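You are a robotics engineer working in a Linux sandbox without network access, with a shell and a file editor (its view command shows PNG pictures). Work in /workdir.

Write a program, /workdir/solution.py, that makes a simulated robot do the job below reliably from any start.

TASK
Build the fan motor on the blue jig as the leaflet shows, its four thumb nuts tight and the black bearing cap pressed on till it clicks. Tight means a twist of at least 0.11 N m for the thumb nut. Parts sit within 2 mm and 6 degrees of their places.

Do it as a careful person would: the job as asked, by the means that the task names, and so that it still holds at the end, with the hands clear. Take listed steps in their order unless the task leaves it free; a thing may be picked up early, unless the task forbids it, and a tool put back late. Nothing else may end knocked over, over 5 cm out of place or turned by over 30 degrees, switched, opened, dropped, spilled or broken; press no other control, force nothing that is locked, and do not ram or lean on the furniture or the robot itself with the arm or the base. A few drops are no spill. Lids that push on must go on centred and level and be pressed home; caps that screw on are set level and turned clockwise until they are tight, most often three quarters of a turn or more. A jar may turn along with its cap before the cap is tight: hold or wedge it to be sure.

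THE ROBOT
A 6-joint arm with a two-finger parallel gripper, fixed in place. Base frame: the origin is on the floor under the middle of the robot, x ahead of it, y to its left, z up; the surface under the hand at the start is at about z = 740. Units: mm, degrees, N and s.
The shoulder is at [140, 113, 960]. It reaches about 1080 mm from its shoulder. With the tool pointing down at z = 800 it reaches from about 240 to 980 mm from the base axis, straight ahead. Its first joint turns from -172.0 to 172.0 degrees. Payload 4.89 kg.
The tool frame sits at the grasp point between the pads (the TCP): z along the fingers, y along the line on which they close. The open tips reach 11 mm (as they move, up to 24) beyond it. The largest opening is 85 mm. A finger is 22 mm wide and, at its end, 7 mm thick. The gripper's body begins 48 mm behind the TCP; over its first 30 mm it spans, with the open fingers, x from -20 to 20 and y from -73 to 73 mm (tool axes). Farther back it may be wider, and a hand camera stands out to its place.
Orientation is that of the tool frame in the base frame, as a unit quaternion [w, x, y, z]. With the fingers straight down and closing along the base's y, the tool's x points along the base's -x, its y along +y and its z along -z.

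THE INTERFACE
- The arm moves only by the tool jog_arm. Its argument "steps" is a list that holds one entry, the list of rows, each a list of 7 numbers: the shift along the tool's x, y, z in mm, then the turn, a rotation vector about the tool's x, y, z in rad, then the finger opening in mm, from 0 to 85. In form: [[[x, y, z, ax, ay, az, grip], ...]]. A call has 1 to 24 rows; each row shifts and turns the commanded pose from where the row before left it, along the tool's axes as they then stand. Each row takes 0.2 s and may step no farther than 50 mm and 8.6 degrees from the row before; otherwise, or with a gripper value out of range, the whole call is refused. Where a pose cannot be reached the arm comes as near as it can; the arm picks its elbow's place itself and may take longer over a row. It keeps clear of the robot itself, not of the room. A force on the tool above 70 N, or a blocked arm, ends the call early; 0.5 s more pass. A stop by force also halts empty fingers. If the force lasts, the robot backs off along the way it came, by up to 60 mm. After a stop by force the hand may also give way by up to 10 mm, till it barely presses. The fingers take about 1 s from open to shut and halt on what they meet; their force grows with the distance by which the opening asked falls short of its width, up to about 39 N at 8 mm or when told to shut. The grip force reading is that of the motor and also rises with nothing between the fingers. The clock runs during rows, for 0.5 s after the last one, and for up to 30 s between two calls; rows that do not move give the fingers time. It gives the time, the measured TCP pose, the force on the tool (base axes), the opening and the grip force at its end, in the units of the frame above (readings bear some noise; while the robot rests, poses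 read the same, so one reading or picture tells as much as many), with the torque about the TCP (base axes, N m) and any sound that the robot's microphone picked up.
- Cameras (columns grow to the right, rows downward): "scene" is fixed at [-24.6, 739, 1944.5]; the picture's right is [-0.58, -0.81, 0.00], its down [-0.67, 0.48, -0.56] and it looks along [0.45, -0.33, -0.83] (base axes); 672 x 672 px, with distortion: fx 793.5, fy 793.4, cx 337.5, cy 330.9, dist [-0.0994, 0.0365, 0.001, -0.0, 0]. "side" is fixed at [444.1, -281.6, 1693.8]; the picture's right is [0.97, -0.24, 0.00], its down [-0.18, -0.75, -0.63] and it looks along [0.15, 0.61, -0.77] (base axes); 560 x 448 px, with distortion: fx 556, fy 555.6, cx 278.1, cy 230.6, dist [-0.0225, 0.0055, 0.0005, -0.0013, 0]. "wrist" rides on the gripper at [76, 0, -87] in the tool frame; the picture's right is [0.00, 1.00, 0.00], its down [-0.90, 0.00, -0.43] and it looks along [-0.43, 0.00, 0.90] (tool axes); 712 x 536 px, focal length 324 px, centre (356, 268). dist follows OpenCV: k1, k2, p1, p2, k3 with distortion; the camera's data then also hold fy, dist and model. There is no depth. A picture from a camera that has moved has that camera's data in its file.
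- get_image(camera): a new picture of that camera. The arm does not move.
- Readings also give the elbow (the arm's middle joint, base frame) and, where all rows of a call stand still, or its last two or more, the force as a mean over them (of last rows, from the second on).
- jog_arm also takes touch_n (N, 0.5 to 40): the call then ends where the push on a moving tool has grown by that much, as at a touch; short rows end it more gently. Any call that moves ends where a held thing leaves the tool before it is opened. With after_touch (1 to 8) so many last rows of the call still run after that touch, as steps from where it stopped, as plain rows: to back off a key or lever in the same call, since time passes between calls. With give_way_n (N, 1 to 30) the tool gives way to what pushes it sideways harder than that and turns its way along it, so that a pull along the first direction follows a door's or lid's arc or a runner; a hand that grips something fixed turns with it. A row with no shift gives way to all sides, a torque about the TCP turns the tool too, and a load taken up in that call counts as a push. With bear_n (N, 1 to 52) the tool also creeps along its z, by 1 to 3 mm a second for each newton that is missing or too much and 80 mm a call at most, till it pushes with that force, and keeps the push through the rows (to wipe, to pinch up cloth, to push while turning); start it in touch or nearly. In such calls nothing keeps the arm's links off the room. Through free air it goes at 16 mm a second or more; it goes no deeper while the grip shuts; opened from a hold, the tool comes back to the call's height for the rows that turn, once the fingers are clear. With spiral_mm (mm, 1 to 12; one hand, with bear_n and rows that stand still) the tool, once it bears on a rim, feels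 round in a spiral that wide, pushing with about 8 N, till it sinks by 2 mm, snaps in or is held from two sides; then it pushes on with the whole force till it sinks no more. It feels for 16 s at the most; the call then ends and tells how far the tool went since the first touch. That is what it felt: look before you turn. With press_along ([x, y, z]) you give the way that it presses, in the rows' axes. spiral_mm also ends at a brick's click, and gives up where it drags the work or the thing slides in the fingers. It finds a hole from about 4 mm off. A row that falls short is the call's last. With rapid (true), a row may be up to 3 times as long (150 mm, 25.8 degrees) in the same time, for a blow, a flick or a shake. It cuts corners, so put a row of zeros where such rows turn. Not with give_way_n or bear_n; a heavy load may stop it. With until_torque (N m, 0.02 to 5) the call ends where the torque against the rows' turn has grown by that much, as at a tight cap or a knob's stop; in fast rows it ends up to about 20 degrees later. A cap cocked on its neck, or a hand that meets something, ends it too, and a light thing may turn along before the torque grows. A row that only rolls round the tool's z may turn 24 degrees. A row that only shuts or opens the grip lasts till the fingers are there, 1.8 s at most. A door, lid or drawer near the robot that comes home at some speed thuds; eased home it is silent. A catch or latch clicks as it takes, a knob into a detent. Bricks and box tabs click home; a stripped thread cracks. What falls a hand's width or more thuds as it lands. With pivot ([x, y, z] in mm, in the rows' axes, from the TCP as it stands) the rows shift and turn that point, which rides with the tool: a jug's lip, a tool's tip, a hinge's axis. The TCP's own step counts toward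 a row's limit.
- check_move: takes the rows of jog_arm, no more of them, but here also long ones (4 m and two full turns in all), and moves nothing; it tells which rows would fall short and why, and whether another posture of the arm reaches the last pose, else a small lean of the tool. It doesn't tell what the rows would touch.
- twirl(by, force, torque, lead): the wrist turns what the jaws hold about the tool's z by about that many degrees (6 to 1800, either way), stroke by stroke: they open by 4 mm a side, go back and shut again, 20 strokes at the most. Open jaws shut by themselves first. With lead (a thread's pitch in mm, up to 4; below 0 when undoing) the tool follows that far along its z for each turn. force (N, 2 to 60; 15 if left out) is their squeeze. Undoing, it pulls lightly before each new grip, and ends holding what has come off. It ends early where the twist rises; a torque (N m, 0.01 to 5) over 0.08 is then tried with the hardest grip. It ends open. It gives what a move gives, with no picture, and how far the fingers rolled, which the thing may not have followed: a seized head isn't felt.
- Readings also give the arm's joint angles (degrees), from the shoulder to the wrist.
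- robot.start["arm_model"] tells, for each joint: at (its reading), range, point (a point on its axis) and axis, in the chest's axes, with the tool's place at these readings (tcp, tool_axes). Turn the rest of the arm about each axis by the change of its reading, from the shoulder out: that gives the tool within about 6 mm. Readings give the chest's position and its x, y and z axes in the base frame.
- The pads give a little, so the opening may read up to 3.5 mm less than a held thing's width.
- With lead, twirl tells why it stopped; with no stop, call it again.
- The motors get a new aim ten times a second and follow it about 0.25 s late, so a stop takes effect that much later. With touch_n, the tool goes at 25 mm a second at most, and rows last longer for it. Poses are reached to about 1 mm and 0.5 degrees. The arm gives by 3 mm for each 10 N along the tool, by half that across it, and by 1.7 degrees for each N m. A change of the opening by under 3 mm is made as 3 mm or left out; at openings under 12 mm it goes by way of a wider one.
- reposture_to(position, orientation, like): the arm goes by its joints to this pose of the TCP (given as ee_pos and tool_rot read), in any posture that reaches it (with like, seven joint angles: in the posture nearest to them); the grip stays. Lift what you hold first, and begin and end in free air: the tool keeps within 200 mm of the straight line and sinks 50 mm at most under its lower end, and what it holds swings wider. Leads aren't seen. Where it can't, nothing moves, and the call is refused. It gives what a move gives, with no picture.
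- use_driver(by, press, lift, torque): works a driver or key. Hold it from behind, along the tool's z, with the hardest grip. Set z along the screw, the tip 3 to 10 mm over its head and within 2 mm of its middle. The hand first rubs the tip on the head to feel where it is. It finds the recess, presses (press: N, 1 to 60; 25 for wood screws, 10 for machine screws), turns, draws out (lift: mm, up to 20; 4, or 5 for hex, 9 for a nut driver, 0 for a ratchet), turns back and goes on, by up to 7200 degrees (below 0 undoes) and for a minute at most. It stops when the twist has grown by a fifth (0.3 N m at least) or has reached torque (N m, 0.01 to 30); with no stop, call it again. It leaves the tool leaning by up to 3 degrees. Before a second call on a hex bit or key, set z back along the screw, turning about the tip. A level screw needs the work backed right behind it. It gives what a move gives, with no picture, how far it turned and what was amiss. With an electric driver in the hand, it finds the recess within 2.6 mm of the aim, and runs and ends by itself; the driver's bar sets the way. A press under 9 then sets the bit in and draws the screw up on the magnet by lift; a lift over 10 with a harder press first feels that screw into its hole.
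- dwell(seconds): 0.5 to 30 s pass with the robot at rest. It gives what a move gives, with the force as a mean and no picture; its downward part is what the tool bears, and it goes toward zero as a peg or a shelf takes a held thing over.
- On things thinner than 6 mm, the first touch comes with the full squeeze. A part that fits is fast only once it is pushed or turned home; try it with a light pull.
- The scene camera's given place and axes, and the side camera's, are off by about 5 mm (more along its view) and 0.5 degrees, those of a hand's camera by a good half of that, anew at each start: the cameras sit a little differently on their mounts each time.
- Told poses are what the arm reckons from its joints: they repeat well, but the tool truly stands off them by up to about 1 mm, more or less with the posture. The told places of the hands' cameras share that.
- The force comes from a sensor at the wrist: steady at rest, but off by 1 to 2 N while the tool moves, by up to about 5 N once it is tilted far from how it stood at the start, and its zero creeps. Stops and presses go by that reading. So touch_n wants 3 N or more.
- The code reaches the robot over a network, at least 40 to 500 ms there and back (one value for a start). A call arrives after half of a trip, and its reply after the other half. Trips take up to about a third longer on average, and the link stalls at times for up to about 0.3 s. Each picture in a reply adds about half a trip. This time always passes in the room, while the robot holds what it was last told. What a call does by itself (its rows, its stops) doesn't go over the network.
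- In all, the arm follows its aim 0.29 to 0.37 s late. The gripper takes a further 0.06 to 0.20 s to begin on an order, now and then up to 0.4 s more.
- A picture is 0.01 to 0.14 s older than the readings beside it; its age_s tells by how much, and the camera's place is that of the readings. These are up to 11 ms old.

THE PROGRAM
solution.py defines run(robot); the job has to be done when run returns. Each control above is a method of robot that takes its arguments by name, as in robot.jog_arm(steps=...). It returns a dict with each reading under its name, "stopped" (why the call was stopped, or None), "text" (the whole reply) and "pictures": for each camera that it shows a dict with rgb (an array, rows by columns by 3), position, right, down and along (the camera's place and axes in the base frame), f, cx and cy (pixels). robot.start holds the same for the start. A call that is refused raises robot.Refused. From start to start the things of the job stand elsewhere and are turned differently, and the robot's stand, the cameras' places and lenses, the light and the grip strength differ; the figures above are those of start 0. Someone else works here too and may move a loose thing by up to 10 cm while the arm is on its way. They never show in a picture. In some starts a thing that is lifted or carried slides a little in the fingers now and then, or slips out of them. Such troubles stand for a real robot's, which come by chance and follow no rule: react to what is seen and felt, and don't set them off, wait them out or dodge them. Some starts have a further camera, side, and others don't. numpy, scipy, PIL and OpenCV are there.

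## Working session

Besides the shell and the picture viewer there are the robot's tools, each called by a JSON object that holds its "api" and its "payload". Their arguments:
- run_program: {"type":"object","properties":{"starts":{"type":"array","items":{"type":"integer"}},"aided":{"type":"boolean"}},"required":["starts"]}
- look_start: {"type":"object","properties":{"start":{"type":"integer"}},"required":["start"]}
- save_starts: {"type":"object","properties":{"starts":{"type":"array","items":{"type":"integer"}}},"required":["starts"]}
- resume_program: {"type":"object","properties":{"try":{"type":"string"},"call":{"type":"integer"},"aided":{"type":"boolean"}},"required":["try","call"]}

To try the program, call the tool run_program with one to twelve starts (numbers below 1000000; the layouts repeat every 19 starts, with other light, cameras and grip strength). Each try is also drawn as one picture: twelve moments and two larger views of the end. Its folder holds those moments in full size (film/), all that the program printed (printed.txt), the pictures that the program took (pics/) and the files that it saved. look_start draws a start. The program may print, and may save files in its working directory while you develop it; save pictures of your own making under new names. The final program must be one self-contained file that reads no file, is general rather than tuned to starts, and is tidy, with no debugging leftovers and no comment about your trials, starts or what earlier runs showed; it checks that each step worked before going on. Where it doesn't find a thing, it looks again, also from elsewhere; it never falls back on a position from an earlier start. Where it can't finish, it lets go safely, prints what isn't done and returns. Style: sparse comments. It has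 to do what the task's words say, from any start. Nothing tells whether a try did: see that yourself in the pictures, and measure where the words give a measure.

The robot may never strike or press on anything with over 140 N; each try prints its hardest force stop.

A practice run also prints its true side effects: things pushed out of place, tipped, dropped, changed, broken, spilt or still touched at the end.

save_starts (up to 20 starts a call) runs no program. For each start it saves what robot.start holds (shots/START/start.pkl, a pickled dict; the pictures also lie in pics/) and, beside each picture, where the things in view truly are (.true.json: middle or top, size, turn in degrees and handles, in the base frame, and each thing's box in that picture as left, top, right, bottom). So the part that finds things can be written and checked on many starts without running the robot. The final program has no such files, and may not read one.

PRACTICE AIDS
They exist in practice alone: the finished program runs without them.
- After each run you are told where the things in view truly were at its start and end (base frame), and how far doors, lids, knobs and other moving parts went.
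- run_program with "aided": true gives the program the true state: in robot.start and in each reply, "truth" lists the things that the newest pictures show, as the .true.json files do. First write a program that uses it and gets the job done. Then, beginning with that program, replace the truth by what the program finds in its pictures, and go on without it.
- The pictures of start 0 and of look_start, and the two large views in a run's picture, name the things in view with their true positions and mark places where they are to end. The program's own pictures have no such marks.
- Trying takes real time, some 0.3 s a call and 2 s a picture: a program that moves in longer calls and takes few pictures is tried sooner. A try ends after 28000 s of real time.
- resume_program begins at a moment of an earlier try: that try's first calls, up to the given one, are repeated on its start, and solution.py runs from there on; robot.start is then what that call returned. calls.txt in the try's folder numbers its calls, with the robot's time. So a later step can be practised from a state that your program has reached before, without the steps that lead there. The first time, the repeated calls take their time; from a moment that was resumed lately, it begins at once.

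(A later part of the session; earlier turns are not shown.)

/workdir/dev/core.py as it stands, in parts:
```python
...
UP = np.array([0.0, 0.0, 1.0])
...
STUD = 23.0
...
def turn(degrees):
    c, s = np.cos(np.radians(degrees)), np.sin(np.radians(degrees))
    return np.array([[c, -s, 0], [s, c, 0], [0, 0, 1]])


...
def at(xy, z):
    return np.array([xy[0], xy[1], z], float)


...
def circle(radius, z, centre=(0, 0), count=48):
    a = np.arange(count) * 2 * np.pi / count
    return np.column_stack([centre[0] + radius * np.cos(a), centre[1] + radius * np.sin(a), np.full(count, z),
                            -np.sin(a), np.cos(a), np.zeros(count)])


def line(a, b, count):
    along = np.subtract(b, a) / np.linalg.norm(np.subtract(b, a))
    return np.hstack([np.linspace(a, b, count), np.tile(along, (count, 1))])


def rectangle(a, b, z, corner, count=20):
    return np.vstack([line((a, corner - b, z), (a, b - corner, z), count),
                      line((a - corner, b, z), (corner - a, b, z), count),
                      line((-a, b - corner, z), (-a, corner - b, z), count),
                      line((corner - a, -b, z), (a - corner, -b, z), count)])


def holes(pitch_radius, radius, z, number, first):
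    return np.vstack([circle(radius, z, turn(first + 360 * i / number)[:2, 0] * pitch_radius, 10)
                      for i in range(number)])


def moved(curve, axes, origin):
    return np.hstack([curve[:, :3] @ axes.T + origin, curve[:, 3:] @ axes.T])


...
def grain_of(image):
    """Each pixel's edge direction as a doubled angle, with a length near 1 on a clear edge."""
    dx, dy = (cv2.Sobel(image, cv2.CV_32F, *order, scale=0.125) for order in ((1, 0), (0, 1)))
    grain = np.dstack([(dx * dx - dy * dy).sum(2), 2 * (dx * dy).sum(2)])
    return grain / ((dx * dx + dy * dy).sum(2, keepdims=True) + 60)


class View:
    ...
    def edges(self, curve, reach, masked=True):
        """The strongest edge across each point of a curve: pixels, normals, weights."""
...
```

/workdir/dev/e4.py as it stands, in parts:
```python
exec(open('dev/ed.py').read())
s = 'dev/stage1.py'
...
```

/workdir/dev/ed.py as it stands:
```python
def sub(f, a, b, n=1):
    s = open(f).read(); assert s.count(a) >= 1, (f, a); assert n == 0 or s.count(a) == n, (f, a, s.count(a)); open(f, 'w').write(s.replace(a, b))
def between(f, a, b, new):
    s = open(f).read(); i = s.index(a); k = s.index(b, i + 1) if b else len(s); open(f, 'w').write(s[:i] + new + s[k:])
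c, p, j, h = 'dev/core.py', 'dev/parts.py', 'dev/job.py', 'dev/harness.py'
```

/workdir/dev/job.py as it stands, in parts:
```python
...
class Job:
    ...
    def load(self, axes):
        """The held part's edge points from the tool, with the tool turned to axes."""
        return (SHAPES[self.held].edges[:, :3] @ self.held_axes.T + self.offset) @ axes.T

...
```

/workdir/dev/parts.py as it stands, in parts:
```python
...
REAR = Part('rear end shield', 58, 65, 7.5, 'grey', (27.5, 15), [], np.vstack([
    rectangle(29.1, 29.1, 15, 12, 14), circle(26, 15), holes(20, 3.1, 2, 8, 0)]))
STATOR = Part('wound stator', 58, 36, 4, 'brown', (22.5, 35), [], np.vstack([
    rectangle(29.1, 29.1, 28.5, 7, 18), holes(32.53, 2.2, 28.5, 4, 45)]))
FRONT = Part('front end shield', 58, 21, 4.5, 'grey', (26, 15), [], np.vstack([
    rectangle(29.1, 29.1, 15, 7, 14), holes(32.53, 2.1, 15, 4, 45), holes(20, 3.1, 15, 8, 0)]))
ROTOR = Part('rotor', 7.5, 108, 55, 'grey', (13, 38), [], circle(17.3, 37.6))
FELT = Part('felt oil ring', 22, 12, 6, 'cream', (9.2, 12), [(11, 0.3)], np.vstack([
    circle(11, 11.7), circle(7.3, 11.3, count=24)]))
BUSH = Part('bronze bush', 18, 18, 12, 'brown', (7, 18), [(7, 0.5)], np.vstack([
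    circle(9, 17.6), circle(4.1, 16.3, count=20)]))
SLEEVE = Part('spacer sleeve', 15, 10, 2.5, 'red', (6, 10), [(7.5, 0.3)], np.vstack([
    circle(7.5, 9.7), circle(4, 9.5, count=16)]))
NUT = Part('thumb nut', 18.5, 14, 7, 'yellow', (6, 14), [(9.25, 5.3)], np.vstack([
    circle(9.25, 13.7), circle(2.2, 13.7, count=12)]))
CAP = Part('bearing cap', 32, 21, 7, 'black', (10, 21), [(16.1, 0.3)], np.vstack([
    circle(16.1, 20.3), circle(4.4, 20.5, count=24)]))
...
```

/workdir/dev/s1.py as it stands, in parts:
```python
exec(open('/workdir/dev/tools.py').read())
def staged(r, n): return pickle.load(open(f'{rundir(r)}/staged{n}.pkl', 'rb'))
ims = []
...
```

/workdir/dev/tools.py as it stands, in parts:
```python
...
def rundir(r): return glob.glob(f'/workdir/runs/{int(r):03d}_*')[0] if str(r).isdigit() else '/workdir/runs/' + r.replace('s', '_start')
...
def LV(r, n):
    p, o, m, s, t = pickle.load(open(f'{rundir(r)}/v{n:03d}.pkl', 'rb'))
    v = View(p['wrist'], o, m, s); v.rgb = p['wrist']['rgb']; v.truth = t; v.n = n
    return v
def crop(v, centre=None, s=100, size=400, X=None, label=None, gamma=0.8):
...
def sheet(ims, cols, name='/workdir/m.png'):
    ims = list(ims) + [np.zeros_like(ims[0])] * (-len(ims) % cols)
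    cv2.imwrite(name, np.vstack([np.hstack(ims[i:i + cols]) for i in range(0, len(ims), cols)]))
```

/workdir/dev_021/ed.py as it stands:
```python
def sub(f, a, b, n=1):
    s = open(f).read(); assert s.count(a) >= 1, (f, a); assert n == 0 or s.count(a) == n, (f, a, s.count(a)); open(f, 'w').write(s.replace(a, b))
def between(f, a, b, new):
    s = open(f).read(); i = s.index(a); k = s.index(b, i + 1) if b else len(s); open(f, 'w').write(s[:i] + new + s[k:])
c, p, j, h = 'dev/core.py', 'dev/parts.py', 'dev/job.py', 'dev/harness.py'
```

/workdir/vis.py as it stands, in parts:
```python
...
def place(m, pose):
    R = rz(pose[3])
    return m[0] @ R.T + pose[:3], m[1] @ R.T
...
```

```bash
cd /workdir; cp -r dev dev_024; cat > dev/finder.py <<'E'


# ---------------------------------------------------------------- parts that have fallen

def rims(*rings, centre=(0, 0)):
    return np.vstack([circle(radius, z, centre, int(8 + 2.5 * radius)) for radius, z in rings])


def square_rims(*levels):
    corners = [circle(7, 0, turn(45 + 90 * i)[:2, 0] * 31.25, 16)[4 * i:4 * i + 5] for i in range(4)]
    return np.vstack([np.vstack([rectangle(SQUARE, SQUARE, 0, 9, 17), *corners]) + [0, 0, z, 0, 0, 0] for z in levels])


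def posts(radius, bottom, top):
    return [Drum(radius, bottom, top, 0, place) for place in product((-STUD, STUD), repeat=2)]


# A drum as wide as SQUARE is a square with rounded corners. waist: the level at which a lying part is gripped.
Drum = namedtuple('Drum', 'radius bottom top bore place', defaults=[0, (0, 0)])
Shape = namedtuple('Shape', 'waist drums edges')
SQUARE = 29.1
SHAPES = {
    REAR: Shape(8.5, [Drum(SQUARE, 0, 3), Drum(SQUARE, 0, 15, 26), *posts(6, 15, 21), *posts(2, 21, 65)], np.vstack([
        square_rims(0, 15), rims((26, 15)), holes(20, 3.1, 0, 8, 0), holes(20, 3.1, 3, 8, 0), holes(32.53, 6, 21, 4, 45)])),
    STATOR: Shape(18, [Drum(SQUARE, 7, 29, 18.5), Drum(25.5, 0, 36, 19.5)], np.vstack([
        square_rims(7, 29), rims((25, 1), (25, 35)), holes(32.53, 2.2, 7, 4, 45), holes(32.53, 2.2, 29, 4, 45)])),
    FRONT: Shape(10, [Drum(SQUARE, 6, 15, 26), Drum(SQUARE, 12, 15), Drum(13.5, 15, 21, 11), *posts(6, 0, 6)], np.vstack([
        square_rims(6, 15), rims((26, 6), (13.5, 21), (11, 21)), holes(20, 3.1, 12, 8, 0), holes(20, 3.1, 15, 8, 0),
        holes(32.53, 6, 0, 4, 45), holes(32.53, 2.1, 0, 4, 45), holes(32.53, 2.1, 15, 4, 45)])),
    ROTOR: Shape(80, [Drum(3.75, 0, 108), Drum(17.3, 15, 37.6)], rims((17.3, 15), (17.3, 37.6), (3.75, 0), (3.75, 108))),
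    FELT: Shape(6, [Drum(11, 0, 12, 7.2)], rims((11, 0), (11, 12), (7.2, 0), (7.2, 12))),
    BUSH: Shape(13, [Drum(7, 0, 12, 4), Drum(9, 12, 18, 4)], rims((7, 0), (9, 12), (9, 18), (4.1, 0), (4.1, 18))),
    SLEEVE: Shape(5, [Drum(7.5, 0, 10, 4)], rims((7.5, 0), (7.5, 10), (4, 0), (4, 10))),
    NUT: Shape(9, [Drum(5, 0, 5.3), Drum(9.25, 5.3, 14)], rims((5, 0), (9.25, 5.3), (9.25, 14), (2.2, 0), (2.2, 14))),
    CAP: Shape(10.5, [Drum(16.1, 0, 21, 13.7), Drum(16.1, 19, 21, 4.4)], rims(
        (16.1, 0), (16.1, 21), (13.7, 0), (4.4, 21), (4.4, 19)))}


def within(drum, points):
    flat = np.abs(points[..., :2] - drum.place)
    core = SQUARE - 7 if drum.radius == SQUARE else 0
    return ((np.linalg.norm(np.maximum(flat - core, 0), axis=-1) < drum.radius - core - 0.3)
            & (np.linalg.norm(flat, axis=-1) > drum.bore + 0.3 * bool(drum.bore))
            & (points[..., 2] > drum.bottom + 0.3) & (points[..., 2] < drum.top - 0.3))


def seen_edges(part, way, count=120):
    """The edges and flanks of a part that show from a direction, as count points, and their length as seen."""
    shape = SHAPES[part]
    curves = [shape.edges]
    for drum, side in product(shape.drums, (1, -1)):
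        out = side * np.array([-way[1], way[0]]) / np.linalg.norm(way[:2])
        core = SQUARE - 7 if drum.radius == SQUARE else 0
        xy = drum.place + core * np.sign(out) + (drum.radius - core) * out
        curves.append(line((*xy, drum.bottom + 1), (*xy, drum.top - 1), int((drum.top - drum.bottom) / 2) + 1))
    curve = np.vstack(curves)
    rays = curve[:, None, :3] + np.geomspace(0.7, 70, 24)[:, None] * way
    curve = curve[~np.any([within(drum, rays) for drum in shape.drums], axis=(0, 2))]
    lengths = np.cumsum(np.linalg.norm(np.cross(curve[:, 3:], way), axis=1))
    return curve[np.searchsorted(lengths, (np.arange(count) + 0.5) / count * lengths[-1])], lengths[-1]


class Model:
    """A part's looks from all sides, about its middle."""

    def __init__(self, part):
        self.middle = part.height / 2 * UP
        self.hull = SHAPES[part].edges[::3, :3] - self.middle
        self.hull = np.vstack([self.hull] + [[*drum.place, drum.top - part.height / 2] for drum in SHAPES[part].drums])
        self.size = np.linalg.norm(self.hull, axis=1).max()
        index = np.arange(700) + 0.5
        z, angle = 1 - index / 350, index * np.pi * (3 - np.sqrt(5))
        self.ways = np.column_stack([np.sqrt(1 - z * z) * np.cos(angle), np.sqrt(1 - z * z) * np.sin(angle), z])
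        curves, lengths = zip(*(seen_edges(part, way) for way in self.ways))
        self.curves = (np.array(curves) - [*self.middle, 0, 0, 0]).astype(np.float32)
        self.weights = np.sqrt(lengths / np.mean(lengths))

    def agreement(self, view, grain, middles, axes, stride):
        """How well the grain of a view runs along the part's edges, for each of many poses."""
        side = (np.einsum('ni,nij->nj', view.eye - middles, axes) @ self.ways.T).argmax(1)
        curves = self.curves[side, ::stride]
        to_camera = (view.axes @ axes).transpose(0, 2, 1).astype(np.float32)
        points = curves[..., :3] @ to_camera + ((middles - view.eye) @ view.axes.T)[:, None].astype(np.float32)
        tangents = curves[..., 3:] @ to_camera
        flat = points[..., :2] / np.maximum(points[..., 2:], 1)
        dx, dy = np.moveaxis(tangents[..., :2] - flat * tangents[..., 2:], -1, 0)
        found = cv2.remap(grain, flat * np.float32(view.focal) + view.centre.astype(np.float32), None, cv2.INTER_LINEAR)
        agreement = (found[..., 0] * (dy * dy - dx * dx) - found[..., 1] * 2 * dx * dy) / (dx * dx + dy * dy + 1e-6)
        return agreement.mean(1) * self.weights[side]


def pose_search(views, model, place, reach, extra_height):
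    """The pose of a part that lies anyhow near a place on the floor: origin, axes and how well it matches."""
    random = np.random.default_rng(0)
    count = 30000
    axes = Rotation.random(count, random_state=0).as_matrix()
    middles = place + random.uniform(-1, 1, (count, 3)) * [reach, reach, 0]
    middles[:, 2] += random.uniform(0, extra_height, count) - (axes[:, 2] @ model.hull.T).min(1)
    scale = views[0].focal / np.linalg.norm(views[0].eye - place)
    spread = 2 + model.size / 10
    for keep, tries, stride in ((800, 24, 3), (400, 30, 3), (200, 40, 2), (100, 50, 2), (40, 80, 1), (20, 100, 1)):
        blur = max(0.6 * spread * scale, 0.3)
        grains = [grain_of(cv2.GaussianBlur(view.image, (0, 0), blur) * np.hypot(1, 0.7 * blur)) for view in views]

        def rated(middles, axes):
            sunk = place[2] - 2 - middles[:, 2] - (axes[:, 2] @ model.hull.T).min(1)
            return np.mean([model.agreement(view, grain, middles, axes, stride) for view, grain in zip(views, grains)],
                           0) - 0.02 * np.maximum(sunk, 0)

        best = np.argsort(-rated(middles, axes))[:keep]
        middles, axes = middles[best], axes[best]
        for _ in range(3):
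            steps = random.normal(size=(keep, tries, 6)) * random.uniform(0.2, 1, (keep, tries, 1)) * spread
            steps[:, 0] = 0
            new_middles = (middles[:, None] + steps[..., :3]).reshape(-1, 3)
            turns = Rotation.from_rotvec(steps[..., 3:].reshape(-1, 3) * 1.5 / model.size).as_matrix()
            new_axes = turns @ np.repeat(axes, tries, 0)
            scores = rated(new_middles, new_axes).reshape(keep, tries)
            best = scores.argmax(1) + np.arange(keep) * tries
            middles, axes = new_middles[best], new_axes[best]
        spread = 0.3 + (spread - 0.3) * 0.5
    best = scores.max(1).argmax()
    return middles[best] - axes[best] @ model.middle, axes[best], scores.max()
E
cat > dev/s2.py <<'E'
exec(open('/workdir/dev/tools.py').read()); exec(open('/workdir/dev/finder.py').read())
import time
CASES = [(REAR,'023s6',(35,51,67,83)),(SLEEVE,'023s6',(114,)),(FELT,'023s6',(143,159,175)),(CAP,'023s9',(34,50,67)),(ROTOR,'023s9',(114,)),(STATOR,'024s17',(35,51,68,84)),(FRONT,'024s2',(34,50,67)),(BUSH,'024s6',(34,50,66)),(ROTOR,'024s6',(108,)),(NUT,'024s9',(34,50))]
def truth(vs, part, near):
    return min([t for v in vs for t in v.truth if t['name'] == part.name], key=lambda t: np.linalg.norm(np.subtract(t['centre'], near[:3])))
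def overlay(v, part, o, a, size=300):
    way = (v.eye - o - a[:, 2] * part.height / 2) @ a; way /= np.linalg.norm(way)
    m = o + a[:, 2] * part.height / 2
    s = int(1.25 * MODELS[part].size * v.focal / np.linalg.norm(v.eye - m)) + 4
    return crop(v, m, s, size, moved(seen_edges(part, way, 200)[0], a, o))
MODELS = {}
def model(part):
    if part not in MODELS: MODELS[part] = Model(part)
    return MODELS[part]
if __name__ == '__main__':
    ims = []; rng = np.random.default_rng(1); res = {}
    for part, r, ns in CASES:
        if len(sys.argv) > 1 and not any(k in part.name for k in sys.argv[1:]): continue
        t0 = time.time(); m = model(part); tm = time.time() - t0
        for n in ns:
            o, a = pickle.load(open(f'{rundir(r)}/staged{n}.pkl', 'rb'))
            vs = [LV(r, n + k) for k in (-4, -2, 0)]
            t = truth(vs, part, o); c = np.array(t['centre'])
            reach = 8 + m.size / 3
            floor = 740 if r == '024s2' or part is CAP else 744
            t0 = time.time()
            o2, a2, s = pose_search(vs, m, at(c[:2] + rng.uniform(-.7, .7, 2) * reach, floor), reach, 4)
            print(part.name, n, 'err', o2 + a2[:, 2] * part.height / 2 - c, 'tilt', round(np.degrees(np.arccos(a2[2, 2]))), t['tilt'], 'score', round(s, 2), 'time', round(tm, 1), round(time.time() - t0, 1), flush=True)
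            res[r, n] = o2, a2
            ims += [overlay(v, part, o2, a2) for v in vs[:2]]
    sheet(ims[:24], 6); 
    if len(ims) > 24: sheet(ims[24:], 6, 'm2.png')
    if len(sys.argv) == 1: pickle.dump(res, open('dev/poses.pkl', 'wb'))
E
python3 dev/s2.py
```

```text
Traceback (most recent call last):
  File "/workdir/dev/s2.py", line 27, in <module>
    o2, a2, s = pose_search(vs, m, at(c[:2] + rng.uniform(-.7, .7, 2) * reach, floor), reach, 4)
                ~~~~~~~~~~~^^^^^^^^^^^^^^^^^^^^^^^^^^^^^^^^^^^^^^^^^^^^^^^^^^^^^^^^^^^^^^^^^^^^^
  File "<string>", line 103, in pose_search
  File "<string>", line 129, in grain_of
  File "<string>", line 129, in <genexpr>
cv2.error: OpenCV(4.12.0) /io/opencv/modules/imgproc/src/filter.simd.hpp:3096: error: (-213:The function/feature is not implemented) Unsupported combination of buffer format (=22), and destination format (=21) in function 'getLinearColumnFilter'
```

```bash
cd /workdir; python3 - <<'E'
exec(open('dev/ed.py').read())
f='dev/finder.py'
sub(f,"np.hypot(1, 0.7 * blur)) for","float(np.hypot(1, 0.7 * blur))) for")
between(f,"        index = np.arange(700)","        curves, lengths","""        slopes, headings = np.radians(np.mgrid[-85:90:10, -175:180:10].reshape(2, -1))
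        ways = np.column_stack([np.cos(slopes) * np.cos(headings), np.cos(slopes) * np.sin(headings), np.sin(slopes)])
""")
sub(f,"for way in self.ways","for way in ways")
sub(f,"        side = (np.einsum('ni,nij->nj', view.eye - middles, axes) @ self.ways.T).argmax(1)\n","""        x, y, z = np.einsum('ni,nij->jn', view.eye - middles, axes)
        slope, heading = np.degrees([np.arctan2(z, np.hypot(x, y)), np.arctan2(y, x)])
        side = ((slope + 90) // 10 % 18 * 36 + (heading + 180) // 10 % 36).astype(int)
""")
E
python3 dev/s2.py
```

```text
rear end shield 35 err [ 0.27 -1.01 -0.24] tilt 95 95 score 0.54 time 6.3 2.0
rear end shield 51 err [0.19 0.37 0.69] tilt 180 180 score 0.64 time 6.3 2.1
rear end shield 67 err [ 0.11 -0.02 -0.01] tilt 95 95 score 0.56 time 6.3 2.1
rear end shield 83 err [-0.66 -0.15  1.1 ] tilt 1 0 score 0.75 time 6.3 2.1
spacer sleeve 114 err [ 0.16 -0.22 -1.16] tilt 89 90 score 0.7 time 0.2 1.9
felt oil ring 143 err [-0.1   0.07 -0.83] tilt 89 90 score 0.75 time 0.2 1.9
felt oil ring 159 err [0.09 0.01 0.41] tilt 179 180 score 0.99 time 0.2 1.9
felt oil ring 175 err [-0.25 -0.57 -0.37] tilt 91 90 score 0.74 time 0.2 1.9
bearing cap 34 err [-18.18   5.31   3.07] tilt 92 90 score nan time 0.4 1.9
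bearing cap 50 err [-16.78   2.47   9.07] tilt 92 180 score nan time 0.4 1.9
bearing cap 67 err [-5.75  2.84  3.07] tilt 92 90 score nan time 0.4 1.9
rotor 114 err [ 0.05 -0.45  0.05] tilt 109 107 score 0.63 time 0.5 1.9
wound stator 35 err [ 0.08 -0.34  0.25] tilt 90 90 score 0.34 time 0.8 1.8
wound stator 51 err [ 0.38 -0.11 -1.24] tilt 3 180 score 0.77 time 0.8 1.9
wound stator 68 err [ 0.08 -0.36 -0.57] tilt 88 90 score 0.37 time 0.8 1.8
wound stator 84 err [ 0.2   0.55 -1.16] tilt 3 0 score 0.76 time 0.8 1.8
front end shield 34 err [-0.33 -1.22  1.01] tilt 88 90 score 0.44 time 3.2 1.9
front end shield 50 err [-1.03  0.07  0.42] tilt 180 180 score 0.89 time 3.2 1.8
front end shield 67 err [-0.96  0.84 -0.49] tilt 87 90 score 0.45 time 3.2 1.7
bronze bush 34 err [ 0.05 -0.23  0.24] tilt 81 80 score 0.57 time 0.3 1.7
bronze bush 50 err [-0.3   0.17 -0.14] tilt 179 180 score 0.86 time 0.3 1.7
bronze bush 66 err [-0.33 -0.26 -0.19] tilt 178 180 score 0.87 time 0.3 1.7
rotor 108 err [ 0.38  1.28 -2.41] tilt 93 90 score 0.64 time 0.0 1.7
thumb nut 34 err [ 0.78 -1.44  0.04] tilt 89 90 score 0.56 time 0.3 1.7
thumb nut 50 err [ 0.19 -1.71  0.85] tilt 178 180 score 0.85 time 0.3 1.6<string>:101: RuntimeWarning: invalid value encountered in divide
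```

```bash
cd /workdir; python3 - <<'E'
exec(open('dev/ed.py').read())
f='dev/finder.py'
sub(f,"line((*xy, drum.bottom + 1), (*xy, drum.top - 1), int((drum.top - drum.bottom) / 2) + 1)","line((*xy, drum.bottom + 0.7), (*xy, drum.top - 0.7), int((drum.top - drum.bottom) / 2.5) + 1)")
E
python3 dev/s2.py | grep cap
```

```text
bearing cap 34 err [ 0.45 -0.66  0.19] tilt 91 90 score 0.62 time 0.4 1.8
bearing cap 50 err [ 0.92 -0.99  0.74] tilt 179 180 score 0.86 time 0.4 1.8
bearing cap 67 err [-0.1  -1.59 -0.35] tilt 92 90 score 0.6 time 0.4 1.9
```

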